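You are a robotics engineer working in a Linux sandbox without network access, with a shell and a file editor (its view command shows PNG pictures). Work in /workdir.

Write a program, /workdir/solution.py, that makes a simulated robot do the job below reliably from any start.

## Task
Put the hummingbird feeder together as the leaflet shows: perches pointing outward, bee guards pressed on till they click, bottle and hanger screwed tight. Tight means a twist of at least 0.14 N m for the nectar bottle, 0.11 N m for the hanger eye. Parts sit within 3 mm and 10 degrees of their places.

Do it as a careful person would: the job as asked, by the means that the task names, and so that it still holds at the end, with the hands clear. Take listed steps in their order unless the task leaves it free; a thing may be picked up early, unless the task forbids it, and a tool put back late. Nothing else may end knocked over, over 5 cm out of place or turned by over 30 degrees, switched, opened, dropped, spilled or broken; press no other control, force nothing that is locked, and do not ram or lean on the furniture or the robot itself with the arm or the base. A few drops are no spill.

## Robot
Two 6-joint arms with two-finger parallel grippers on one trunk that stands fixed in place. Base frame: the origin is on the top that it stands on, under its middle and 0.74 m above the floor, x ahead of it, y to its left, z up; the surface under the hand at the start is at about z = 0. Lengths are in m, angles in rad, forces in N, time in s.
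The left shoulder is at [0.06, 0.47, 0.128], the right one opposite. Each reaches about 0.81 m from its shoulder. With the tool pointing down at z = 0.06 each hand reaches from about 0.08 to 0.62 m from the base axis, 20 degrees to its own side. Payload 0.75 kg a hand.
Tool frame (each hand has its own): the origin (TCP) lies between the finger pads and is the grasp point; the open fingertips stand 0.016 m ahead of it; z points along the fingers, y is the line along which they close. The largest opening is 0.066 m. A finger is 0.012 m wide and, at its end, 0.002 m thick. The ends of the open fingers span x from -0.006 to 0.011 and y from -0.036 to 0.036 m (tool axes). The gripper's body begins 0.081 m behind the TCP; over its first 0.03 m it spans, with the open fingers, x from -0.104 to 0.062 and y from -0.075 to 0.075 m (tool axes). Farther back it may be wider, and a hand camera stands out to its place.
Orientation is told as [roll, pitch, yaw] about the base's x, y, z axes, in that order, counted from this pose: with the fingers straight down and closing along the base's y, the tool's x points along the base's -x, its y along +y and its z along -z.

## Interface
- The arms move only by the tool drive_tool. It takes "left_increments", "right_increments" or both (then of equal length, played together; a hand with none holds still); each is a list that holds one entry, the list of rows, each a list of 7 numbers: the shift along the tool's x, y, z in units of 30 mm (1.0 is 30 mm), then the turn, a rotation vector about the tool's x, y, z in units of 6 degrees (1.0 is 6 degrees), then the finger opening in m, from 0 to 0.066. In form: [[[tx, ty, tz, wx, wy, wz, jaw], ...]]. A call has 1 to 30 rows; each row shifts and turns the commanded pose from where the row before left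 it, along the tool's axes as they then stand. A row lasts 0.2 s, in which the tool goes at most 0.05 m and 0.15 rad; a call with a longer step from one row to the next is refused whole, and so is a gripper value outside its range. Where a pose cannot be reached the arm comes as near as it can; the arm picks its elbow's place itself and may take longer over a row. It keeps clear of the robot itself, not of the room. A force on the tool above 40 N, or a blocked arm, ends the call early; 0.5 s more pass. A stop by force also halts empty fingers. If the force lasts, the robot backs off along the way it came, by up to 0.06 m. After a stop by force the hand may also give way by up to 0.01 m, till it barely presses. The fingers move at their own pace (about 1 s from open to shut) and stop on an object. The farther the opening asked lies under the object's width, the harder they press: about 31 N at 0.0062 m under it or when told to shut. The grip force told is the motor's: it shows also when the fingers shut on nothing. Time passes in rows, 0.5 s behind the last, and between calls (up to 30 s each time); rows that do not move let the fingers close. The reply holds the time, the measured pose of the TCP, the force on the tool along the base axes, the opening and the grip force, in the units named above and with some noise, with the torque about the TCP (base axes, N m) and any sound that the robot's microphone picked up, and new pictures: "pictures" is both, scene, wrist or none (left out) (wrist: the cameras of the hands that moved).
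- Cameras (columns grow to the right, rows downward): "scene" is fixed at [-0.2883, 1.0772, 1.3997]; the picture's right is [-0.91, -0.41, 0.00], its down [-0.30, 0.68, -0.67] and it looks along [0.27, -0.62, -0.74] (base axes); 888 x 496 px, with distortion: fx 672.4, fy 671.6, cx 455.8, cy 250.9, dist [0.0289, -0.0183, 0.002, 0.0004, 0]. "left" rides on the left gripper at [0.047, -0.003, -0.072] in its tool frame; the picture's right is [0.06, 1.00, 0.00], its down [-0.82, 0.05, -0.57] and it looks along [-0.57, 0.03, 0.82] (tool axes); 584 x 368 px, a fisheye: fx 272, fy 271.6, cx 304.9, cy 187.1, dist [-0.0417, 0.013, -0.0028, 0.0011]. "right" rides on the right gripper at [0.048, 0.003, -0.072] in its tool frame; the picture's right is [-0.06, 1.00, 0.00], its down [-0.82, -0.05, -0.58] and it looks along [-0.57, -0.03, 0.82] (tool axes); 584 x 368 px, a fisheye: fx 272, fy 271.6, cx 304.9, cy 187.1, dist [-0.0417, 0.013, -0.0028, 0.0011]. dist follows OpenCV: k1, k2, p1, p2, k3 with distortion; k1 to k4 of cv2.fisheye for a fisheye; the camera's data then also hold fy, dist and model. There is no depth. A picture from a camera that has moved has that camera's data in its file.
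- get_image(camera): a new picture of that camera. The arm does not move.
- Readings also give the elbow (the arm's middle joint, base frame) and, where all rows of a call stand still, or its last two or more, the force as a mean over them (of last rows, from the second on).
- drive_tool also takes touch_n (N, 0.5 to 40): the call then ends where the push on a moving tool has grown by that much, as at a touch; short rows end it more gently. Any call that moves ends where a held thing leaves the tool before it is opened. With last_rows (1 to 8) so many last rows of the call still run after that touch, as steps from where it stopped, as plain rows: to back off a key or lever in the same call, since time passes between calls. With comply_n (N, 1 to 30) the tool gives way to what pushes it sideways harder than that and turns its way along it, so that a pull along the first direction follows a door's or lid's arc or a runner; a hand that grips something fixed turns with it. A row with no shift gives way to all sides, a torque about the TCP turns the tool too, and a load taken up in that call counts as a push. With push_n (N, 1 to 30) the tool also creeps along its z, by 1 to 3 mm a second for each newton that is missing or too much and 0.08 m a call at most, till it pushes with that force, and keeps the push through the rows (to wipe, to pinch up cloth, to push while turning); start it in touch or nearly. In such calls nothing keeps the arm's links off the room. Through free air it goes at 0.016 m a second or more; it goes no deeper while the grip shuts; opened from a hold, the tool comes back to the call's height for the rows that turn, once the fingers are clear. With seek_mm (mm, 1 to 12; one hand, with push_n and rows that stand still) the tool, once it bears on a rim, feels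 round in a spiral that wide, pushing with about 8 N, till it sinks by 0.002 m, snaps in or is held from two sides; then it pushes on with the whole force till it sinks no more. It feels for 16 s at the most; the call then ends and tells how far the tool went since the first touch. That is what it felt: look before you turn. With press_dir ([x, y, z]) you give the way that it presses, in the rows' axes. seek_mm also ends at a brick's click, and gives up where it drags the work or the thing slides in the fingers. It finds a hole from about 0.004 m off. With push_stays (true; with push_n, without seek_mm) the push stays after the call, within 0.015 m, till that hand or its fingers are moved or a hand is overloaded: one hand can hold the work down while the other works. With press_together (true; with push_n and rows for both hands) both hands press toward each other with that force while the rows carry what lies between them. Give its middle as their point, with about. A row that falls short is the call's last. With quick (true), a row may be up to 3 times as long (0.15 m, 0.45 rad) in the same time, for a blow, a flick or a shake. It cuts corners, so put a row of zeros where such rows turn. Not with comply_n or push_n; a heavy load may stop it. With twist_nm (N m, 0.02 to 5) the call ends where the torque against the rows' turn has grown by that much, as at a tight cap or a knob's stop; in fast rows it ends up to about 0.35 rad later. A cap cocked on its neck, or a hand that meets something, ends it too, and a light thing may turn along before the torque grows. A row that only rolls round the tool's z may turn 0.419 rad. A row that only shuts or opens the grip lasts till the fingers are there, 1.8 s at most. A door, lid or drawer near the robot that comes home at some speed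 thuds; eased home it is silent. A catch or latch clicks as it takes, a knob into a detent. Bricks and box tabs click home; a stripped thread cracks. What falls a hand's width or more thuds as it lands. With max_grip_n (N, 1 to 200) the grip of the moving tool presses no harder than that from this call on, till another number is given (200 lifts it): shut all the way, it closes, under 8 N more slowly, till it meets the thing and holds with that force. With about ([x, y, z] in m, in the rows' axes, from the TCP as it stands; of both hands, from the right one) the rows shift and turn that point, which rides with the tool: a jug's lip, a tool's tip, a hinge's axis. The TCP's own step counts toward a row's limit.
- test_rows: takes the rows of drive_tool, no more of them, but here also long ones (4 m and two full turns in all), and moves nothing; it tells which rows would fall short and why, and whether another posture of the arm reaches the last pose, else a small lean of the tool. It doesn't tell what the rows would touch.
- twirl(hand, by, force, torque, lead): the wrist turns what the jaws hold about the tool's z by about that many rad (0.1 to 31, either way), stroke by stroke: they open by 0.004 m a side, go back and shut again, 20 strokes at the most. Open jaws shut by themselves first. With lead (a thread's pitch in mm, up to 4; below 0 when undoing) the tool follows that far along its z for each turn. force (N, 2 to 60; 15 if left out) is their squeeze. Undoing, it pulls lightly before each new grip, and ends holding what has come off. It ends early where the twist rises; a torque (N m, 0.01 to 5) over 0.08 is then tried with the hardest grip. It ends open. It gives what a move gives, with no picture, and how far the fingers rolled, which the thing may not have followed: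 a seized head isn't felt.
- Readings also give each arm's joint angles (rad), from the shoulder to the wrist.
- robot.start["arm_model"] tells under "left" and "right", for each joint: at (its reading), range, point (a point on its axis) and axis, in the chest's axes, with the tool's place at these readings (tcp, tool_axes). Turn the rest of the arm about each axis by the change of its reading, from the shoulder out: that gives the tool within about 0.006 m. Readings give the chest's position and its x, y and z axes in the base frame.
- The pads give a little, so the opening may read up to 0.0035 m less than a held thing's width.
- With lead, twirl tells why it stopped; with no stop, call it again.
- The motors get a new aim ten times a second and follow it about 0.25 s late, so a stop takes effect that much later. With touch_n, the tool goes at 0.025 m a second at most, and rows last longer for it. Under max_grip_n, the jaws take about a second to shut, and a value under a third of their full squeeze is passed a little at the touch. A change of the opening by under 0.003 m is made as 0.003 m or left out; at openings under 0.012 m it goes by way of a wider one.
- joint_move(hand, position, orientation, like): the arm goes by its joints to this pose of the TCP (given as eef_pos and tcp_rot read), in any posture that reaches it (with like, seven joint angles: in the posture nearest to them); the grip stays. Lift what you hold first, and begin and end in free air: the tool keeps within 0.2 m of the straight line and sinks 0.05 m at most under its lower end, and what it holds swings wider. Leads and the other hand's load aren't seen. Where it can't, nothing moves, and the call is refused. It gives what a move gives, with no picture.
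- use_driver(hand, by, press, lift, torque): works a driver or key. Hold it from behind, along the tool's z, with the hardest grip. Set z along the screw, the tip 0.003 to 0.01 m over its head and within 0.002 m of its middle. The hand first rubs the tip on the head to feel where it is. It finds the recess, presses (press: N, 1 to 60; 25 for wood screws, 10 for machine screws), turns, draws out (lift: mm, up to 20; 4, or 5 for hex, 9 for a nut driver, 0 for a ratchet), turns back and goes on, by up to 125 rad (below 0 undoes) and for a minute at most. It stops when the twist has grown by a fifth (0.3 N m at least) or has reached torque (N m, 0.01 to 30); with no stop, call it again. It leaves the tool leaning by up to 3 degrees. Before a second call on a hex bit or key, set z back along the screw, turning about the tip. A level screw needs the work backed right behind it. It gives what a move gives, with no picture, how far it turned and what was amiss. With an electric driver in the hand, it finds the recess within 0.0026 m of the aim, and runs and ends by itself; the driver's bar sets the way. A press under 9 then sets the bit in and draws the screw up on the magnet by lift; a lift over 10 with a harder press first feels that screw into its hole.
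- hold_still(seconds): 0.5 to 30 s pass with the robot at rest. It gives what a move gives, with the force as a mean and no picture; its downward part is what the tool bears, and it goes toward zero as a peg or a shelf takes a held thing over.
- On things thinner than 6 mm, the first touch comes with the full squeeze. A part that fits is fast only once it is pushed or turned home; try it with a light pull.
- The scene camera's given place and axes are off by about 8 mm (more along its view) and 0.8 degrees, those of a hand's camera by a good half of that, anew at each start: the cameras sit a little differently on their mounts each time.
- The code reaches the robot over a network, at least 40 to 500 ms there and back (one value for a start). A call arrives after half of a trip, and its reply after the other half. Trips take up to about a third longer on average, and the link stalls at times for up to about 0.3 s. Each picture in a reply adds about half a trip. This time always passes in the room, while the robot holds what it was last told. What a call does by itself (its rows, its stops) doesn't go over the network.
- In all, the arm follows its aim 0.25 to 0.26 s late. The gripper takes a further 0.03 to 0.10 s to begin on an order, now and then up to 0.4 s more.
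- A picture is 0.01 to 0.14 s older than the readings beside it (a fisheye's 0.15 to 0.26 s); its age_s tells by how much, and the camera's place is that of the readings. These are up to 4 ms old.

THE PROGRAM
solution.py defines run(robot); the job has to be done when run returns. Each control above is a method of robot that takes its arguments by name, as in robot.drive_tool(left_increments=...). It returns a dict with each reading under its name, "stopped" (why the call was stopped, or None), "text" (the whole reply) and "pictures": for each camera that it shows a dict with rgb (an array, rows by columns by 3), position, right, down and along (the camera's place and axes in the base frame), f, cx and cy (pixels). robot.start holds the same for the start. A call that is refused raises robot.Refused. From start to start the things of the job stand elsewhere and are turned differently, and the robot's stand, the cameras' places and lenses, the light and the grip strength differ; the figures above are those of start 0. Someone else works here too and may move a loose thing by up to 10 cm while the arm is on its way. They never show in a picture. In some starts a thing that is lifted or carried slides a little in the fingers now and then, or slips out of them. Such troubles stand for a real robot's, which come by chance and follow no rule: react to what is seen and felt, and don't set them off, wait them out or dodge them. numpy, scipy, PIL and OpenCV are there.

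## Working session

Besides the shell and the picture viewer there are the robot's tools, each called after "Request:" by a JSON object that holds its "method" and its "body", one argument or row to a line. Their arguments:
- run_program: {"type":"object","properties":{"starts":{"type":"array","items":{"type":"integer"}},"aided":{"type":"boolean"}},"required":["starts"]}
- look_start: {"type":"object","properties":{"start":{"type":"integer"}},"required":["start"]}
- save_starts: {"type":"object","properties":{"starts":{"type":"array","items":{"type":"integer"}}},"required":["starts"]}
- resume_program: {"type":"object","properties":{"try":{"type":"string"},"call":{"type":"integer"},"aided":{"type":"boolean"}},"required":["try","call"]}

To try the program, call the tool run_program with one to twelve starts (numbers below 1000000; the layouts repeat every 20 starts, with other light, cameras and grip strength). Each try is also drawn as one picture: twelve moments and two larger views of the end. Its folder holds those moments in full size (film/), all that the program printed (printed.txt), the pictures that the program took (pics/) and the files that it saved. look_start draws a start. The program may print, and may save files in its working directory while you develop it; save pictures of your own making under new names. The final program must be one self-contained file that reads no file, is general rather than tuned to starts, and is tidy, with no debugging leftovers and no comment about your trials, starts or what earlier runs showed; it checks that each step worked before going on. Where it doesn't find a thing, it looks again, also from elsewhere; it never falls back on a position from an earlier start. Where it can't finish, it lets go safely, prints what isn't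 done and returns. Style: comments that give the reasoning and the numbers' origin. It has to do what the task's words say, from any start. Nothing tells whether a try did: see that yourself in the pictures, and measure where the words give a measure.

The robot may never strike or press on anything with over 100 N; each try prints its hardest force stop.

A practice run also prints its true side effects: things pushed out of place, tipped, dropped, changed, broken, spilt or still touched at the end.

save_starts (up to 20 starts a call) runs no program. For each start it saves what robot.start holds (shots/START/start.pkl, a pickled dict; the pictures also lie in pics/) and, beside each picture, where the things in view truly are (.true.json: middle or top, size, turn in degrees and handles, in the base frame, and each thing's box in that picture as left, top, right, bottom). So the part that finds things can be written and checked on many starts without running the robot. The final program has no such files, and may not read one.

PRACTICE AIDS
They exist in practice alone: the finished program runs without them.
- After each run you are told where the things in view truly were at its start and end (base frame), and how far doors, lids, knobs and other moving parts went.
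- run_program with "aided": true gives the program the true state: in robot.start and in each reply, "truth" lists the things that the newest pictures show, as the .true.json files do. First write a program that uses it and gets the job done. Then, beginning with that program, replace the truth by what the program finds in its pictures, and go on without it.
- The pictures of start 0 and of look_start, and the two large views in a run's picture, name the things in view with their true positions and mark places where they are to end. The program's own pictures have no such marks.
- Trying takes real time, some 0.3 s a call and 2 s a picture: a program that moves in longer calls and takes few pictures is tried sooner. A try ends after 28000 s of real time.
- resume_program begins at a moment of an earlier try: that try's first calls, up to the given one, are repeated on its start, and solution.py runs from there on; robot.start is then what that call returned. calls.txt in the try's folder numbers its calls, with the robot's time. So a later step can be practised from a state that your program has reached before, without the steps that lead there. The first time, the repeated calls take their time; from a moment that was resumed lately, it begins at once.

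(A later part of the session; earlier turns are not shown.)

```bash
cd /workdir && ls && wc -l src/*
```

```text
__pycache__
dev
pics
runs
shots
snaps
solution.py
src
start0
    84 src/10_geometry.py
    75 src/20_kinematics.py
   280 src/30_vision.py
    54 src/35_hand.py
   162 src/40_models.py
    87 src/50_calibration.py
   115 src/55_view.py
   185 src/60_arm.py
   213 src/65_world.py
   206 src/70_motion.py
   231 src/80_handling.py
   541 src/90_job.py
  2233 total
```

```bash
cd /workdir && cat src/60_arm.py src/65_world.py
```

```text
# ---------------------------------------------------------------------------
# One arm. All poses and joint angles here are true ones; the calibration's
# zeros and the joints' slack are added only when rows are made of them.
# ---------------------------------------------------------------------------

# A joint stays put till its aim is this far ahead of it (friction over
# stiffness), so the aim is led by as much in the way that the joint moves.
SLACK = np.array([0.0045, 0.012, 0.007, 0.002, 0.003, 0.004])
# How far each joint sags (rad) per metre of lever; fitted to the readings.
WRIST_SAG = np.array([0, 0.04, 0.025, 0, 0, 0])
HAND_SAG = np.array([0, 0, 0, 0.116, 0.03, 0])
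HAND_WEIGHT = np.array([-0.02, 0, -0.1])
# N m per rad that a joint's aim is ahead; at the tool this is about 1 N per mm.
STIFFNESS = np.array([43, 265, 227, 78, 37, 25])


class Arm:
    def __init__(self, robot, hand, calibration):
        self.robot, self.hand, self.calibration = robot, hand, calibration
        self.note(robot.start)
        self.jaw = WIDEST
        self.goal = self.q          # where the arm was last sent
        self.aim = None             # the commanded pose
        self.way = np.zeros(6)      # the sense in which each joint last moved
        self.bias = np.zeros(6)     # the sag that is left, learnt from the readings
        self.push = 0.0             # the force with which the fingertips are to bear down
        self.held = None
        self.clicks = 0             # heard during this arm's moves

    def note(self, reply):
        self.reply = reply
        self.read = reading(reply, self.hand)
        self.opening = reply[self.hand + "_opening"]

    @property
    def q(self):
        return self.read + self.calibration.zeros(self.hand)

    @property
    def pose(self):
        return forward(self.hand, self.q)

    @property
    def target(self):
        return forward(self.hand, self.goal)

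    @property
    def gripping(self):
        return self.reply[self.hand + "_grip_force"] > 3 and self.opening > 2 * MM

    def balls(self, q, opening=None):
        """Balls round the arm and what it holds."""
        extra = finger_balls(max(self.opening, self.jaw) if opening is None else opening)
        if self.held:
            points = apply(self.held.local, self.held.kind.cloud[::4])
            extra = np.r_[extra, np.c_[points, np.full(len(points), 2 * MM)]]
        return arm_balls(self.hand, q, extra)

    def command_for(self, q):
        # The sag grows with the levers of the wrist and of the hand.
        points, axes = joint_axes(self.hand, q)
        wrist, hand, tip = (np.cross(axes, point - points)[:, 2] for point in
                            (points[4], *apply(forward(self.hand, q), np.array([HAND_WEIGHT, FINGERTIP]))))
        # Merely aiming lower would also push sideways, and drag the work along.
        sag = WRIST_SAG * wrist + HAND_SAG * hand - self.push * tip / STIFFNESS
        return q - self.calibration.zeros(self.hand) + sag + self.bias + SLACK * self.way

    def call(self, control, **arguments):
        try:
            self.note(getattr(self.robot, control)(**arguments))
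        except self.robot.Refused as refusal:
            self.lose_aim()
            raise Trouble(f"the {self.hand} arm refused a move: {refusal}") from refusal
        self.clicks += "snap" in self.reply["text"] or "click" in self.reply["text"]
        count_call(self, control)  #D
        return self.reply

    def anchor(self):
        """Rows are steps from the commanded pose, which the robot does not
        tell, and which drifts by some millimetres in a hundred calls. A joint
        move to where the arm is makes it known again."""
        self.way[:] = 0
        q = self.command_for(self.goal)
        self.aim = forward(self.hand, q)
        angles = Rotation.from_matrix((self.aim @ DOWN)[:3, :3]).as_euler("xyz")
        with contextlib.suppress(Trouble):
            self.call("joint_move", hand=self.hand, position=self.aim[:3, 3].tolist(),
                      orientation=angles.tolist(), like=np.insert(q, 2, 0).tolist())

    def lose_aim(self):
        """After a stop the command is only about where the arm is."""
        self.way[:] = 0
        self.goal = self.q
        self.aim = forward(self.hand, self.command_for(self.goal))

    def rows(self, start, poses):
        steps = [untwist(inv(A) @ B) for A, B in zip([start] + poses, poses)]
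        return [(step / np.repeat([0.03, 6 * DEG], 3)).tolist() + [self.jaw] for step in steps]

    def permits(self, path):
        """Whether the robot would go along a path. It keeps up to 40 mm from its
        own feet, reckoning with open fingers, so near them it is asked."""
        balls = np.concatenate([self.balls(q, WIDEST) for q in path])
        if (gaps(ROBOT[1:], balls[:, :3]) - balls[:, 3]).min() > 0.045:
            return True
        poses = [forward(self.hand, self.command_for(q)) for q in path[::-(len(path) // 30 + 1)][::-1]]
        try:
            return "robot's body" not in self.robot.test_rows(
                **{self.hand + "_increments": [self.rows(self.aim, poses)]})["text"]
        except self.robot.Refused:
            return True

    def follow(self, path, look=False, rest=0):
        """Go through the joint angles in path, one row each (more if a step
        is too long for a row). With look, the last reply brings a picture."""
        if np.isnan(path).any():
            raise Trouble(f"the {self.hand} arm cannot reach there")
        poses = [self.aim]
        for q in path:
            moved = q - self.goal
            self.way = np.where(np.abs(moved) > 1e-4, np.sign(moved), self.way)
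            self.goal, pose = q, forward(self.hand, self.command_for(q))
            step = untwist(inv(poses[-1]) @ pose)
            count = int(max(norm(step[:3]) / 0.049, norm(step[3:]) / 0.148)) + 1
            poses += [between(poses[-1], pose, (k + 1) / count) for k in range(count)]
        # A picture is up to 0.26 s old and the joints creep, so the arm rests first.
        poses += poses[-1:] * max(rest, 5 * look)
        for first in range(0, len(poses) - 1, 30):
            part = poses[first + 1:first + 31]
            wanted = {"pictures": "wrist"} if look and first + 31 >= len(poses) else {}
            self.call("drive_tool", **{self.hand + "_increments": [self.rows(self.aim, part)]}, **wanted)
            self.aim = part[-1]
            fell_short = "out of reach" in self.reply["text"] or "would meet" in self.reply["text"]
            if self.reply["stopped"] or fell_short:
                log("STOP", self.hand, self.reply["stopped"], extra_text(self.reply))  #D
                self.lose_aim()
                raise Trouble(f"the {self.hand} arm stopped: {self.reply['stopped'] or 'out of reach'}")
        return View(self, self.reply["pictures"][self.hand]) if look else None

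    def line(self, T, step=0.02, start=None):
        """Joint angles along the straight line to the tool pose T."""
        start = self.target if start is None else start
        way = untwist(inv(start) @ T)
        count = int(max(norm(way[:3]) / step, norm(way[3:]) / 0.13)) + 1
        return inverse(self.hand, np.array([start @ twist(way * (k + 1) / count) for k in range(count)]))

    def sweep(self, a, b):
        """Joint angles from a to b, all joints evenly, in steps of one row."""
        poses = np.array([forward(self.hand, q) for q in np.linspace(a, b, 7)])
        steps = np.array([untwist(inv(A) @ B) for A, B in zip(poses, poses[1:])])
        count = int(6 * max(norm(steps[:, :3]).max() / 0.04, norm(steps[:, 3:]).max() / 0.135)) + 1
        return np.linspace(a, b, count + 1)[1:]

    def approach(self, T, back=8 * MM):
        """A path that comes down on T with every joint moving, so that all
        lag alike each time and what is left can be learnt as bias."""
        end = inverse(self.hand, T)
        run = end - inverse(self.hand, shift(z=back) @ T)
        run = np.where(np.abs(run) > 0.004, run, np.where(run < -0.001, -0.004, 0.004))
        return np.array([end - run * share for share in (1, 1, 0.6, 0.3, 0.1, 0)])

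    def settle(self, T, point=FINGERTIP, within=0.8 * MM, tries=4):
        """Bring the tool to T, judged at that point of it, by the readings."""
        for _ in range(tries):
            self.follow(self.approach(T), rest=3)
            miss = norm((apply(self.pose, point) - apply(T, point)) * [1, 1, 0.6])
            # Friction scatters each landing by about 0.7 mm, so a small miss teaches little.
            gain = np.interp(miss, [1.5 * MM, 4 * MM], [0.3, 0.7])
            self.bias = np.clip(self.bias + gain * (self.goal - self.q), -0.03, 0.03)
            if miss < within:
                break

    def move(self, offset, step=0.02, **options):
        """Go straight on by this offset, told in the base axes."""
        return self.follow(self.line(frame(p=offset) @ self.target, step), **options)

    def bear_down(self, push, rest=3):
        self.push = push
        self.follow([self.goal], rest=rest)

    def set_jaw(self, jaw, look=False):
        self.jaw = float(np.clip(jaw, 0, WIDEST))
        return self.follow([], look, rest=2)


# ---------------------------------------------------------------------------
# The map of the table.
# ---------------------------------------------------------------------------

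# The robot's mast and its arms' feet as cylinders (x, y, radius, bottom, top).
ROBOT = np.array([(0, 0, 0.055, -1, 2)] + [(*SHOULDER[hand][:2], radius, -1, top) for hand in HANDS
                                           for radius, top in ((0.102, 0.012), (0.078, 0.085), (0.065, 0.18))])
# The table in cells of 1 cm, as far as the arms reach.
CELLS = np.stack(np.meshgrid(np.arange(0, 0.8, 0.01), np.arange(-0.66, 0.661, 0.01), [0.0],
                             indexing="ij"), -1)[:, :, 0]
LEAFLET_SLOPE = 60 * DEG        # it leans back a little more than this


def corner(a, b):
    """The distance from a solid that lies behind two faces at right angles,
    given the distances in front of each; below 0 inside."""
    return np.hypot(np.maximum(a, 0), np.maximum(b, 0)) + np.minimum(np.maximum(a, b), 0)


def gaps(cylinders, points):
    """Each point's distance from the nearest upright cylinder."""
    out = norm(points[..., None, :2] - cylinders[:, :2]) - cylinders[:, 2]
    over = np.maximum(cylinders[:, 3] - points[..., None, 2], points[..., None, 2] - cylinders[:, 4])
    return corner(out, over).min(-1)


def like(kind, pose, other):
    """Of the poses in which the kind looks the same, the one nearest to other."""
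    spin = heading(inv(pose) @ other)
    return pose @ turn("z", np.round(spin / kind.period) * kind.period if kind.period else spin)


class Thing:
    """A part that lies on the table, or rides on a parent: a hand or the basin."""

    def __init__(self, kind, pose):
        self.kind, self.parent, self.local = kind, None, pose
        self.view, self.range = None, np.inf    # the view it was measured in, and from how far
        self.fast = False                       # pressed or screwed home

    @property
    def pose(self):
        return self.local if self.parent is None else self.parent.pose @ self.local

    @property
    def middle(self):
        return apply(self.pose, self.kind.middle)

    @property
    def rest(self):
        """The number of the kind's rest that it lies in."""
        return int(np.argmax([rest[2, :3] @ self.pose[2, :3] if self.kind.period else
                              -abs(rest[2, 2] - self.pose[2, 2]) for rest in self.kind.rests]))

    @property
    def levelled(self):
        """The pose without the errors in height and tilt."""
        rest = self.kind.rests[self.rest]
        flat = self.pose @ inv(rest)
        if abs(rest[2, 2]) < 0.9:
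            return on_table(*flat[:2, 3], np.arctan2(*self.pose[1::-1, 2])) @ rest
        return on_table(*flat[:2, 3], heading(flat)) @ rest

    def attach(self, parent, pose):
        self.parent, self.local = parent, pose if parent is None else inv(parent.pose) @ pose


class World:
    def __init__(self, arms):
        self.arms, self.things = arms, []
        self.basin = None
        self.lost_at = None     # where a thing was last missed
        self.bare, self.paper, self.seen = np.zeros((3, *CELLS.shape[:2]), bool)
        self.leaflet = np.array([[0.0], [9.0]])     # y and x of points along its foot

    def all(self, kind):
        return [thing for thing in self.things if thing.kind is kind]

    def loose(self, kind):
        return [thing for thing in self.all(kind) if thing.parent is None]

    def mounted(self, kind):
        return [thing for thing in self.all(kind) if isinstance(thing.parent, Thing)]

    def before(self, view, middle, radius, but=None):
        """The things that may hide some of a ball from the view."""
        eye = view.camera[:3, 3]
        way = (middle - eye) / norm(middle - eye)
        return [thing for thing in self.things if thing is not but
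                and norm(np.cross(thing.middle - eye, way)) < radius + thing.kind.radius
                and (thing.middle - middle) @ way < radius + thing.kind.radius]

    def update(self, view):
        """Follow the known things in a picture, and look for those missing."""
        for thing in [thing for thing in self.things if thing.parent is None]:
            self.track(view, thing)
        for kind in KINDS:
            for blob in view.blobs(kind) if len(self.all(kind)) < kind.count else ():
                self.discover(view, kind, blob)
        cells = CELLS.reshape(-1, 3)
        distance = norm(CELLS - view.camera[:3, 3])
        shown = view.sees(cells).reshape(distance.shape) & (distance < 0.5)
        self.seen |= shown & (distance < 0.36)
        pixels = view.pixels(CELLS)
        self.bare |= shown & view.picture.pick(view.picture.mask(wood), pixels)
        self.paper |= shown & view.picture.pick(view.picture.mask(white), pixels)
        # The leaflet is the large white patch at the back where no view has shown wood.
        _, labels, stats, _ = cv2.connectedComponentsWithStats(cv2.morphologyEx(
            (self.paper & ~self.bare & (CELLS[..., 0] > 0.45)).astype(np.uint8), cv2.MORPH_OPEN, np.ones((2, 2))))
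        sheet = (labels > 0) & (stats[labels, cv2.CC_STAT_WIDTH] > 17)
        foot = np.where(sheet, CELLS[..., 0] - 0.005, 9).min(0)
        front = foot < foot.min() + 0.08
        self.leaflet = np.array([CELLS[0, front, 1], minimum_filter1d(foot[front], 7)])

    def leaflet_gap(self, points):
        (x, y, z), (along, foot) = np.moveaxis(points, -1, 0), self.leaflet
        # Its ends are known to a cell.
        return corner((np.interp(y, along, foot) - x) * np.sin(LEAFLET_SLOPE) + z * np.cos(LEAFLET_SLOPE),
                      np.maximum(along[0] - y, y - along[-1]) - 0.01)

    def track(self, view, thing):
        kind, distance = thing.kind, norm(thing.middle - view.camera[:3, 3])
        others = self.before(view, thing.middle, kind.radius, thing)
        if distance > 0.4 or view.sees(apply(thing.pose, kind.cloud[::3]), others).mean() < (0.15 if kind is BASIN else 0.4):
            return
        fit = view.fit(kind, thing.levelled, kind.spread, others, reaches=(6, 4, 3, 2, 2))
        if fit.share < 0.8:
            fits = self.seek_basin(view) if kind is BASIN else [
                view.locate(kind, blob, kind.rests, kind.spread, others)
                for blob in view.blobs(kind) if self.owner(view, kind, blob) is thing]
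            fit = max([fit] + [f for f in fits if f and f.count > 0.5 * fit.count], key=lambda f: f.share + 0.1 * (f is fit))
        if fit.count > (50 if kind is BASIN else 12) and fit.share > kind.share:
            if distance < 1.3 * thing.range or norm(apply(fit.place, kind.middle) - thing.middle) > 0.01:
                thing.local, thing.view, thing.range = like(kind, fit.place, thing.pose), view, distance
        elif distance < 1.3 * thing.range and self.absent(view, thing):
            log("gone", kind.name, thing.middle)  #D
            self.forget(thing)

    def absent(self, view, thing):
        """Whether a thing's place is in plain view, and without its colour."""
        kind = thing.kind
        points = apply(thing.pose, kind.cloud[kind.cloud_solid == 0])
        shown = view.sees(points, self.before(view, thing.middle, kind.radius, thing))
        return shown.mean() > 0.6 and view.picture.pick(view.picture.mask(kind.colour), view.pixels(points[shown])).mean() < 0.15

    def seek_basin(self, view):
        """Fits of the basin, with all that it carries, where the table looks reddest."""
        basin, before, fits = self.basin, self.basin.local, []
        pixels = view.pixels(CELLS + [0, 0, 0.022])
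        redness = uniform_filter(1.0 * (view.picture.pick(view.picture.mask(red), pixels) & view.picture.inside(pixels)), 11)
        reddest = CELLS[redness > redness.max() - 0.04].mean(0)
        for spot, yaw in itertools.product((before[:3, 3], reddest), range(-40, 50, 10)):
            if norm(spot - before[:3, 3]) < 0.16:
                basin.local = on_table(*spot[:2], heading(before) + yaw * DEG)
                others = self.before(view, basin.middle, BASIN.radius, basin)
                fits.append(view.fit(BASIN, basin.local, BASIN.spread, others, reaches=(12, 8, 5, 3, 2, 2)))
        basin.local = before
        return fits

    def forget(self, thing):
        """Take a thing off the map. The basin cannot get far, and stays on it."""
        self.lost_at = thing.middle * [1, 1, 0]
        if thing is self.basin:
            thing.attach(None, thing.levelled)
            thing.range = np.inf
        elif thing in self.things:
            self.things.remove(thing)
            for rider in [other for other in self.things if other.parent is thing]:
                self.forget(rider)

    def complete(self):
        return len(self.things) == sum(kind.count for kind in KINDS)

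    def owner(self, view, kind, blob):
        """The known thing of that colour that a blob belongs to, if any."""
        eye, ray = view.camera[:3, 3], view.camera[:3, :3] @ view.picture.rays(blob[0])
        offs = [(norm(np.cross(thing.middle - eye, ray)) - thing.kind.radius, k)
                for k, thing in enumerate(self.things) if kind.colour in thing.kind.mesh.colours]
        off, k = min(offs, default=(np.inf, 0))
        return self.things[k] if off < (12 * MM if off < np.inf and self.things[k].kind is kind else 0) else None

    def discover(self, view, kind, blob):
        spot = view.ground(blob[0], 0.01)
        if (len(self.all(kind)) >= kind.count or self.owner(view, kind, blob)
                or norm(spot - view.camera[:3, 3]) > 0.45):
            return
        others = self.before(view, spot, kind.radius)
        fit = view.locate(kind, blob, kind.rests, kind.spread, others)
        if fit and fit.count > 14 and fit.share > kind.share + 0.08:
            thing = Thing(kind, fit.place)
            if all(norm(thing.middle - other.middle) > kind.radius for other in self.all(kind)):
                self.basin = thing if kind is BASIN else self.basin
                thing.view, thing.range = view, norm(thing.middle - view.camera[:3, 3])
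                self.things.append(thing)

    def clearance(self, arm, balls, ignore=(), floor=0.0, spare=0.0, alone=False):
        """The least gap between balls and their surroundings, with that much
        more to spare round the loose things. alone: the other arm will make way."""
        points, radii = balls[:, :3], balls[:, 3]
        found = [points[:, 2] - floor, gaps(ROBOT, points), self.leaflet_gap(points)]
        for thing in self.things:
            if thing not in ignore and thing.parent is not arm:
                pose = thing.pose
                if norm(points - apply(pose, thing.kind.middle)).min() < thing.kind.radius + 0.09:
                    found.append(gaps(thing.kind.hull, apply(inv(pose), points))
                                 - spare * (thing.parent is None and thing.kind is not BASIN))
        other = self.arms[1 - self.arms.index(arm)]
        if not alone and norm(points - other.pose[:3, 3]).min() < 0.35:
            others = arm_balls(other.hand, other.q, finger_balls(other.opening)[::4])
            found.append((norm(points[:, None] - others[:, :3]) - others[:, 3]).min(1) - 0.01)
        return (np.min(found, 0) - radii).min()
```

```bash
cd /workdir && cat src/70_motion.py src/80_handling.py
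```

```text
# ---------------------------------------------------------------------------
# Getting about and looking about.
# ---------------------------------------------------------------------------

TRAVEL_GAP = 15 * MM        # a fast arm strays about 10 mm from its path
DRAWN_IN = np.array([-0.35, 1.95])      # shoulder and elbow with the hand high and near


class Scout:
    """Moves the arms clear of what is on the map, and fills the map."""

    def __init__(self, robot):
        self.robot, self.calibration = robot, Calibration(robot.start)
        self.arms = [Arm(robot, hand, self.calibration) for hand in HANDS]
        self.world = World(self.arms)
        self.attempt = 0        # at the present step
        self.height = 0.12      # of an empty hand under way, till the map is made

    def whim(self, count):
        """Chance costs for a choice of postures, so that a new attempt differs from a failed one."""
        return min(self.attempt, 3) * np.random.default_rng(self.attempt).random(count)

    def raised(self, arm, q, height):
        """A path from q till nothing of the hand or its load is under that
        height: straight up as far as it reaches, then by the shoulder."""
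        balls = arm.balls(q)
        rise, T = height - (balls[:, 2] - balls[:, 3]).min(), forward(arm.hand, q)
        path = [q]
        count = int(np.ceil(max(rise, 0) / 0.025))
        for k in range(1, count + 1):
            above = inverse(arm.hand, shift(z=rise * k / count) @ T)
            if not np.isfinite(strain(above)):
                above = path[-1] - [0, rise / count / norm(T[:2, 3] - SHOULDER[arm.hand][:2]), 0, 0, 0, 0]
            path.append(above)

    def crossings(self, arm, a, b):
        """Paths from posture a to posture b, the plainest first."""
        straight = arm.line(forward(arm.hand, b), 0.035, forward(arm.hand, a))
        if np.isfinite(strain(straight)).all() and np.abs(np.diff(np.r_[[a], straight], axis=0)).max() < 0.3:
            yield straight
        yield arm.sweep(a, b)
        # The hand's cameras swing wide as it rolls, so it first turns away from
        # the mast, or draws in toward its shoulder, or both.
        for outward, inward in ((0.2, 0), (0, 0.5), (0.35, 0.5), (0.2, 1), (0.6, 1)):
            a2, b2 = (q + np.r_[-outward * (q[0] > 0.6), inward * (DRAWN_IN - q[1:3]), 0, 0, 0] for q in (a, b))
            yield np.r_[arm.sweep(a, a2), arm.sweep(a2, b2), arm.sweep(b2, b)]

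    def route(self, arm, end):
        """The lowest clear path to the joint angles end: up, across and down."""
        def gap(path):
            least = np.inf
            for q in path:
                least = min(least, self.world.clearance(arm, arm.balls(q)))
                if least < -0.02:
                    break
            return least

        # A load is carried low, so that it comes to no harm should it slip.
        heights = [h for h in (0.022, 0.04, 0.056, 0.07) if arm.held] + [self.height, 0.12, 0.17, 0.25]
        least = [min(gap([q]), TRAVEL_GAP) - 3 * MM for q in (arm.goal, end)]
        best = (min(*least, 0), None)
        for height in heights:
            up, down = self.raised(arm, arm.goal, height), self.raised(arm, end, height)[::-1]
            if gap(up) < min(least[0], 2 * MM) or gap(down) < min(least[1], 2 * MM):
                continue
            for middle in itertools.islice(self.crossings(arm, up[-1], down[0]), 2 if height < 0.07 else None):
                path, room = np.r_[up[1:], middle, down[1:]], gap(middle)
                if (room > TRAVEL_GAP or room - 0.02 * height > best[0]) and arm.permits(path):
                    if room > TRAVEL_GAP:
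                        return path
                    best = room - 0.02 * height, path
        if best[1] is None:
            raise Trouble(f"there is no clear way for the {arm.hand} arm")
        return best[1]

    def travel(self, arm, T, look=False):
        """Go to the tool pose T, with the other arm out of the way."""
        end = inverse(arm.hand, T)
        if not np.isfinite(strain(end)):
            raise Trouble(f"the {arm.hand} arm cannot reach there")
        path = self.route(arm, end)
        arm.anchor()
        return arm.follow(path, look)

    def park(self, arm):
        T = shift(0.27, -0.5 * SIDE[arm.hand], 0.24) @ DOWN
        if norm(arm.target[:3, 3] - T[:3, 3]) > 0.01:
            self.travel(arm, T)

    def other(self, arm):
        return self.arms[1 - self.arms.index(arm)]

    def viewpoints(self, arm, point, distance, tilts=(-40, -25, -10, 5, 20, 35), aside=0.25):
        """Postures in which the camera sees a point from that far, that much
        (rad) off the picture's middle, away from the fingers; and how steeply."""
        mount = self.calibration.mount(arm.hand)
        poses = np.array([turn("z", yaw * DEG) @ turn("y", tilt * DEG) @ DOWN for yaw in ROUND for tilt in tilts])
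        cameras = poses @ mount
        aims = cameras[:, :3, 2] * np.cos(aside) - cameras[:, :3, 1] * np.sin(aside)
        poses[:, :3, 3] = point - distance * aims - cameras[:, :3, 3]
        q = inverse(arm.hand, poses)
        fine = np.isfinite(strain(q))
        return q[fine], -aims[fine, 2]

    def airy(self, arm, q):
        """Whether a posture is fit for looking from."""
        balls = arm.balls(q)
        return ((balls[:, 2] - balls[:, 3]).min() > 0.75 * self.height
                and (balls[:, 0] + balls[:, 3] - balls[:, 2] / 2).max() < (0.5 if self.height > 0.1 else 0.7)
                and (gaps(ROBOT[:1], balls[:, :3]) - balls[:, 3]).min() > 0.045
                and self.world.clearance(arm, balls, alone=True) > 0.025)

    def look_at(self, point, distance=0.27, arms=None):
        """Look at a point with the arm that does it best."""
        options = []
        for arm in arms or self.arms:
            for farther in (0, 0.06, 0.12):
                q, steep = self.viewpoints(arm, point, distance + farther)
                cost = (strain(q) + 6 * (1 - steep) + 25 * farther + 0.4 * norm(q - arm.goal)
                        + self.whim(len(q)))
                options += zip(cost, itertools.repeat(arm), q)
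        for _, arm, q in sorted(options, key=lambda option: option[0]):
            if self.airy(arm, q):
                self.park(self.other(arm))
                arm.jaw = arm.jaw if arm.held else WIDEST
                return self.travel(arm, forward(arm.hand, q), look=True)
        return None

    def search(self, done, near=None):
        """Look over the table, beginning near a point, till done() is true."""
        world = self.world
        reach = np.min([norm(CELLS[..., :2] - SHOULDER[hand][:2]) for hand in HANDS], 0)
        area = (reach < 0.72) & (gaps(ROBOT, CELLS) > 0.02) & (CELLS[..., 0] < 0.69)
        world.seen[:] = False
        while not done():
            left = area & ~world.seen & (world.leaflet_gap(CELLS) > 0)
            # The thickest patch of unseen cells that is near comes first.
            worth = uniform_filter(left.astype(float), 17) * left
            if left.sum() < 30:
                return False
            start = self.last if near is None else near
            cell = CELLS.reshape(-1, 3)[np.argmax(worth / (0.3 + norm(CELLS - start)) ** (1 if near is None else 6))]
            view = self.look_at(cell if world.seen.any() or near is None else near)
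            if view:
                world.update(view)
                log("search", view.hand, cell[:2], left.sum(), len(world.things))  #D
            world.seen |= norm(CELLS - cell) < (0.04 if view else 0.08)
            self.last = cell
        return True

    def spot_basin(self, view):
        """The middle of the largest red patch, if it is as large as the basin."""
        for middle, size in sorted(view.blobs(BASIN), key=lambda blob: -blob[1].prod()):
            spot = view.ground(middle, 0.02)
            if size.max() / view.picture.focal[0] * norm(spot - view.camera[:3, 3]) > 0.095:
                return spot, (middle, size)
        return None, None

    def find_basin(self, arm):
        """Roughly where the basin is, without trust in the calibration."""
        for x, y in [(0.3, 0), (0.4, -0.15), (0.2, -0.15), (0.2, 0.15), (0.4, 0.15), (0.3, -0.35), (0.3, 0.35)]:
            view = self.look_at(np.array([x, y, 0]), 0.3, [arm])
            spot = self.spot_basin(view)[0] if view else None
            if spot is not None:
                return spot
        raise Trouble("the basin is not to be seen")

    def calibrate(self, arm, count, distances):
        """Add that many views of the basin, each as unlike the others as may be."""
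        calibration, used = self.calibration, []
        spot = np.r_[calibration.places[-1][:2], 0.02] if calibration.places else self.find_basin(arm)
        self.park(self.other(arm))
        arm.jaw = WIDEST
        for attempt in range(2 * count + 4):
            q = np.concatenate([self.viewpoints(arm, spot, distance, aside=aside)[0]
                                for distance in distances for aside in (0.1, 0.3)])
            novelty = np.min([norm((q - u) * [2, 2, 2, 2, 2, 0.6]) for u in used], 0) if used else -norm(q - arm.goal)
            order = np.argsort(0.5 * strain(q) - novelty)
            used.append(next((q[k] for k in order if self.airy(arm, q[k])), None))
            if used[-1] is None:
                break
            view = self.travel(arm, forward(arm.hand, used[-1]), look=True)
            seen, blob = self.spot_basin(view)
            fits = [view.locate(BASIN, blob, BASIN.rests, UNCALIBRATED)] if blob else []
            if calibration.places:
                fits.append(view.fit(BASIN, on_table(*calibration.places[-1]), UNCALIBRATED, reaches=(10, 7, 4, 3, 2, 2)))
            fit = max(filter(None, fits), key=lambda f: f.share + f.inner / 2, default=None)
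            log("cal", arm.hand, fit and round(fit.share, 2), fit and fit.count, end="; ")  #D
            if fit and fit.share > 0.7 and fit.count > 60:
                calibration.add(arm.hand, view.read, fit)
                spot, count = np.r_[calibration.places[-1][:2], 0.02], count - 1
                if count == 0:
                    return
            else:
                spot = self.find_basin(arm) if seen is None else seen
        raise Trouble(f"the {arm.hand} camera cannot be calibrated on the basin")

    def survey(self):
        for arm in self.arms:
            self.calibrate(arm, 6, (0.2, 0.26, 0.33))
        self.last = np.r_[self.calibration.places[-1][:2], 0]
        self.search(lambda: False)
        self.height = 0.075


# ---------------------------------------------------------------------------
# Taking things and putting them somewhere.
# ---------------------------------------------------------------------------

HOVER = 45 * MM         # above a grip, for a close look before the hand goes down
SQUEEZE = 10 * MM       # the jaws are told this much under a width: their full force
LET_GO = 7 * MM         # and this much over it to let go
# How far a held part may be from where it was last seen (tool axes): the
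# pads fix it across the jaws, but it can slide and swing between them.
IN_HAND = np.r_[2 * MM, 0.7 * MM, 2 * MM, 0.02, 0.03, 0.04]

Move = collections.namedtuple("Move", "arm grip width opening within goal cost")


class Handler(Scout):
    def effort(self, arm, tools, lift, level=0.17):
        """Joint angles and cost of tool poses: inf where they or the poses
        that much above are out of reach, or the jaws do not close level."""
        q = inverse(arm.hand, tools)
        lean = np.arccos(np.clip(-tools[..., 2, 2], -1, 1))
        fine = (np.abs(tools[..., 2, 1]) < level) & (lean < 65 * DEG)
        fine &= np.isfinite(strain(inverse(arm.hand, shift(z=lift) @ tools)))
        # The hand's big camera had better keep away from the mast.
        cramped = np.maximum(0.14 - norm(tools[..., :2, :3] @ BODY[19, :3] + tools[..., :2, 3]), 0) / 0.04
        return q, np.where(fine, strain(q) + (lean / (35 * DEG)) ** 2 + cramped ** 2, np.inf)

    def effort_to_take(self, arm, poses, grips):
        tools = poses @ grips.tool
        q, cost = self.effort(arm, tools, HOVER)
        # A camera that looks out nearly level sees too little of what lies there.
        gaze = tools[..., 2, :3] @ self.calibration.mount(arm.hand)[:3, 2]
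        return q, cost + grips.cost + 35 * np.maximum(gaze + 0.5, 0)

    def opening_for(self, arm, thing, tool, width, spare):
        """The widest fitting opening with which the hand can come down on a thing."""
        floor = thing.middle[2] - apply(thing.levelled, thing.kind.middle)[2]
        for more in (26, 18, 12):
            opening = min(width + more * MM, WIDEST)
            balls = np.concatenate([arm_balls(arm.hand, inverse(arm.hand, shift(z=lift) @ tool), finger_balls(opening))
                                    for lift in (0, 15 * MM, HOVER)])
            if self.world.clearance(arm, balls, floor=floor, spare=spare * (more > 12), alone=True) > 0:
                end = inverse(arm.hand, tool)
                above = [self.raised(arm, q, 0.12)[-1] for q in (arm.goal, end)]
                return opening if arm.permits(np.r_[np.linspace(*above, 5), [end]]) else None
        return None

    def plan(self, thing, goals, extra=0.0, grips=None, lift=0.03):
        """The easiest Move that brings a thing to one of the goal poses, which
        cost that much extra; None if there is none."""
        grips, options = grips or thing.kind.grips, []
        for arm in self.arms:
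            q, cost = self.effort_to_take(arm, thing.pose, grips)
            cost += 0.1 * norm(q - arm.goal) + self.whim(len(q))
            usable = np.nonzero(np.isfinite(cost))[0]
            ends, total = self.effort(arm, goals[:, None] @ grips.tool[usable], lift)
            total = 1.5 * total + cost[usable] + 0.05 * norm(ends - q[usable]) + np.reshape(extra, (-1, 1))
            options += [(total[m, n], arm, usable[n], m, ends[m, n]) for m, n in zip(*np.nonzero(np.isfinite(total)))]
        options.sort(key=lambda option: option[0])
        openings, blocked = {}, set()
        for cost, arm, n, m, end in options:
            if (arm, n) not in openings:
                openings[arm, n] = self.opening_for(arm, thing, thing.pose @ grips.tool[n], grips.width[n], 3 * MM)
            # Many grips of a round part end in the same posture.
            if openings[arm, n] and len(blocked) < 3000 and (arm, *np.round(end, 3)) not in blocked:
                balls = arm_balls(arm.hand, end, finger_balls(grips.width[n] + LET_GO))
                if self.world.clearance(arm, balls, ignore=[thing], spare=3 * MM, alone=True) > 0:
                    return Move(arm, grips.tool[n], grips.width[n], openings[arm, n], grips.within, m, cost)
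                blocked.add((arm, *np.round(end, 3)))
        return None

    def prospect(self, poses, goals, grips, lift=0.03):
        """For each pose of a part, the cost of bringing it on to the best of the
        goals, going by the arms' reach, the robot, the table and the feeder."""
        site, costs = self.site[:2, 3], []
        fixed = np.r_[ROBOT, [(*site, KEEP_CLEAR, 0, COLLAR_TOP), (*site, 0.03, 0, 0.23), (*site, 9, -1, 0)]]
        balls = np.r_[BODY[[0, 6, 7, 13, 14, 18, 19, 21, 23]] + [0, 0, 0, 5 * MM], finger_balls(0.04)[[0, 1, 12, 13, 32, 33, 44, 45]]]
        for arm in self.arms:
            picks = poses[:, None] @ grips.tool
            cost = (self.effort_to_take(arm, poses[:, None], grips)[1]
                    + 1.5 * self.effort(arm, goals[:, None] @ grips.tool, lift)[1].min(0))
            fine = np.isfinite(cost)
            points = balls[:, :3] @ picks[fine, :3, :3].transpose(0, 2, 1) + picks[fine, None, :3, 3]
            cost[fine] += np.where((gaps(fixed, points) > balls[:, 3]).all(1), 0, np.inf)
            costs.append(cost.min(1))
        return np.min(costs, 0)

    def take(self, thing, plan):
        """Pick a thing up as plan() says. It is asked anew after each look,
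        as the thing may lie otherwise than was thought."""
        view = None
        for _ in range(5):
            move = plan()
            if move is None:
                raise Trouble(f"no way to take the {thing.kind.name}")
            arm, hover = move.arm, shift(z=HOVER) @ thing.pose @ move.grip
            off = untwist(inv(arm.target) @ hover)
            if view and thing.view is view and view.hand == arm.hand and norm(off[:3]) < 0.02 and norm(off[3:]) < 0.3:
                break
            self.park(self.other(arm))
            arm.jaw = max(move.opening, min(move.width + 0.03, WIDEST))
            view = self.travel(arm, hover, look=True)
            self.world.update(view)
            log("hover", thing.kind.name, arm.hand, "cost %.1f" % move.cost, "q", arm.goal.round(2), thing.view is view, snap("hover", view))  #D
            if thing not in self.world.things:
                raise Trouble(f"the {thing.kind.name} is no longer there")
        else:
            self.world.forget(thing)
            raise Trouble(f"the {thing.kind.name} cannot be made out")
        arm.jaw = move.opening
        arm.follow(arm.line(shift(z=20 * MM) @ thing.pose @ move.grip))
        arm.settle(shift(z=12 * MM) @ thing.pose @ move.grip, within=1.5 * MM)
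        # Each picture starts from the same guess, lest errors add up.
        guess, spread = thing.pose, thing.kind.spread * [0.4, 0.4, 0.5, 1, 1, 0.3]
        for _ in range(3):
            arm.settle(thing.pose @ move.grip, within=0.7 * move.within[0], tries=3)
            view = arm.follow([], look=True)
            others = self.world.before(view, thing.middle, thing.kind.radius, thing)
            fit = view.fit(thing.kind.close, guess, spread, others)
            if fit.share > thing.kind.share:
                thing.local = fit.place
            off = apply(inv(view.tool) @ thing.pose @ move.grip, FINGERTIP) - FINGERTIP
            log("  at grip", "share %.2f" % fit.share, "off", off * 1e3, "lag", (arm.pose[:3, 3] - arm.target[:3, 3]) * 1e3, "z %.1f" % ((thing.middle[2] - apply(thing.levelled, thing.kind.middle)[2]) * 1e3), snap("grip", view, [fit]))  #D
            if fit.share > thing.kind.share and (np.abs(off) < move.within).all():
                break
        else:
            if fit.share < 0.35 or norm(off) > 4 * MM:
                arm.move([0, 0, HOVER])
                raise Trouble(f"the {thing.kind.name} is not between the fingers")
        arm.set_jaw(move.width - SQUEEZE)
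        log("  grip", arm.opening, arm.reply[arm.hand + "_grip_force"])  #D
        if not arm.gripping or abs(arm.opening + 1.5 * MM - move.width) > 4 * MM:
            arm.set_jaw(move.opening)
            arm.move([0, 0, HOVER])
            raise Trouble(f"the grip on the {thing.kind.name} failed")
        # The jaws have pushed the part to their middle.
        across = apply(inv(arm.pose) @ thing.pose @ move.grip, FINGERTIP)[1]
        thing.parent, thing.local, arm.held = arm, shift(y=-across) @ inv(arm.pose) @ thing.pose, thing
        self.check_held(arm, arm.move([0, 0, 18 * MM], 6 * MM, look=True), bare=True)
        return move

    def check_held(self, arm, view, bare=False):
        """Measure how the part sits between the fingers. With the bare table
        behind it, a picture tells that well; elsewhere it counts only where it
        shows plainly that the part has slid."""
        thing, shape = arm.held, arm.held.kind.close
        if not arm.gripping:
            raise Trouble(f"the {thing.kind.name} has slipped out of the fingers")

        def fit_from(x=0, z=0, swing=0):
            guess = frame(p=FINGERTIP + (x * MM, 0, z * MM)) @ turn("y", swing) @ frame(p=-FINGERTIP) @ thing.local
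            return view.fit(shape, view.tool @ guess, IN_HAND, axes=view.tool @ frame(p=FINGERTIP), reaches=(5, 3, 2, 2))

        stays = view.traced(shape, view.tool @ thing.local)
        dump("held", view, kind=thing.kind.name, local=thing.local, bare=bare, truth=arm.reply.get("truth"))  #D
        if stays > 0.75 and not bare:
            log("  held stays %.2f" % stays, truth_of(arm, thing, thing.pose))  #D
            return
        fit = fit_from()
        first = fit  #D
        if fit.share < 0.8:
            slid = max((fit_from(x, z, swing) for swing in ((0, -0.1, 0.1, -0.25, 0.25) if bare else (0,))
                        for x, z in ((0, 0), (-3, 0), (3, 0), (0, 3), (0, -3), (0, 6))), key=lambda f: f.count)
            if slid.count > 1.15 * fit.count + 5:
                fit = slid
        taken = fit.share > 0.5 and (bare or view.traced(shape, fit.place) > stays + 0.25)
        change = untwist(inv(view.tool) @ fit.place @ inv(thing.local)) if fit.count else np.zeros(6)  #D
        log("  held", "bare" if bare else "", "stays %.2f -> %.2f share %.2f %.2f n %d" % (stays, view.traced(shape, fit.place), fit.share, fit.inner, fit.count), "" if fit is first else "from %.2f %d" % (first.share, first.count), "SLID" * bool(taken and not bare), "d", ((apply(inv(view.tool) @ fit.place, shape.middle) - apply(thing.local, shape.middle)) * 1e3).round(1), np.degrees(change[3:]).round(1), truth_of(arm, thing, fit.place), snap("held", view, [fit]))  #D
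        if taken:
            thing.local = inv(view.tool) @ fit.place

    def let_go(self, arm, parent=None, rise=HOVER):
        """Open the jaws, rise, and look at what was left."""
        thing = arm.held
        thing.attach(parent, thing.pose)
        arm.held, thing.range = None, np.inf
        arm.set_jaw(arm.opening + 1.5 * MM + LET_GO)
        arm.move([0, 0, 15 * MM], 5 * MM)
        arm.jaw = min(arm.jaw + 0.02, WIDEST)
        return arm.follow(self.raised(arm, arm.goal, arm.target[2, 3] + rise - 0.035), look=True)

    def put_down(self, arm, goal):
        thing = arm.held
        view = self.travel(arm, shift(z=18 * MM) @ goal @ inv(thing.local), look=True)
        self.check_held(arm, view, bare=True)
        tool = goal @ inv(thing.local)
        arm.settle(shift(z=9 * MM) @ tool, within=1.5 * MM)
        # A little too deep: the soft joints give way, and nothing is dropped.
        arm.follow(arm.line(shift(z=-2 * MM) @ tool, 3 * MM))
        log("  put", (arm.pose[:3, 3] - tool[:3, 3]) * 1e3)  #D
        view = self.let_go(arm)
        self.world.update(view)
        log("  left at", thing.view is view, (thing.pose[:3, 3] - goal[:3, 3]) * 1e3, snap("left", view))  #D

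    def resting_poses(self, thing):
        """Poses in which a thing could lie with room for the fingers round it:
        many near it, and fewer far off."""
        kind, points = thing.kind, CELLS[::2, ::2].reshape(-1, 3)
        room = kind.radius + 0.022
        free = ((gaps(ROBOT, points) > room + 0.04) & (norm(points - self.site[:3, 3]) > KEEP_CLEAR + kind.radius + 0.01)
                & (points[:, 0] < 0.56 - kind.radius) & (points[:, 0] > 0.07) & (np.abs(points[:, 1]) < 0.5))
        for other in self.world.things:
            if other is not thing:
                free &= norm(points[:, :2] - other.middle[:2]) > room + other.kind.radius
        points, spots = points[free], []
        away = norm(points[:, :2] - thing.middle[:2])
        for k in np.argsort(away):
            if len(spots) < 16 and all(norm(points[k] - spot) > 0.03 + 0.2 * away[k] for spot in spots):
                spots.append(points[k])
        if not spots:
            raise Trouble(f"there is no room for the {kind.name}")
        return np.array([on_table(*spot[:2], yaw * DEG) @ frame(p=-apply(rest, kind.middle) * [1, 1, 0]) @ rest
                         for spot in spots for rest in kind.rests for yaw in ROUND[::2]])

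    def shift_to(self, thing, goals, extra=0.0):
        move = self.take(thing, lambda: self.plan(thing, goals, extra))
        self.put_down(move.arm, goals[move.goal])

    def nearest_rest(self, arm, thing):
        """A pose on a free spot in which the hand can leave what it holds; if
        the fingers are in the way, a little above the table."""
        goals = self.resting_poses(thing) if thing.kind is not BASIN else np.array([thing.levelled])
        q, cost = self.effort(arm, goals @ inv(thing.local), 0.03, level=0.5)
        cost += 0.3 * norm(q - arm.goal) + 3 * norm(goals[:, :3, 3] - thing.middle)
        for rise in (0, 4 * MM, 10 * MM, 20 * MM):
            for k in np.argsort(cost)[:np.isfinite(cost).sum()]:
                balls = arm_balls(arm.hand, q[k], finger_balls(arm.opening + LET_GO)) + [0, 0, rise, 0]
                if self.world.clearance(arm, balls, floor=-2 * MM, alone=True) > 0:
                    return shift(z=rise) @ goals[k]
        raise Trouble(f"there is nowhere to put the {thing.kind.name}")
```

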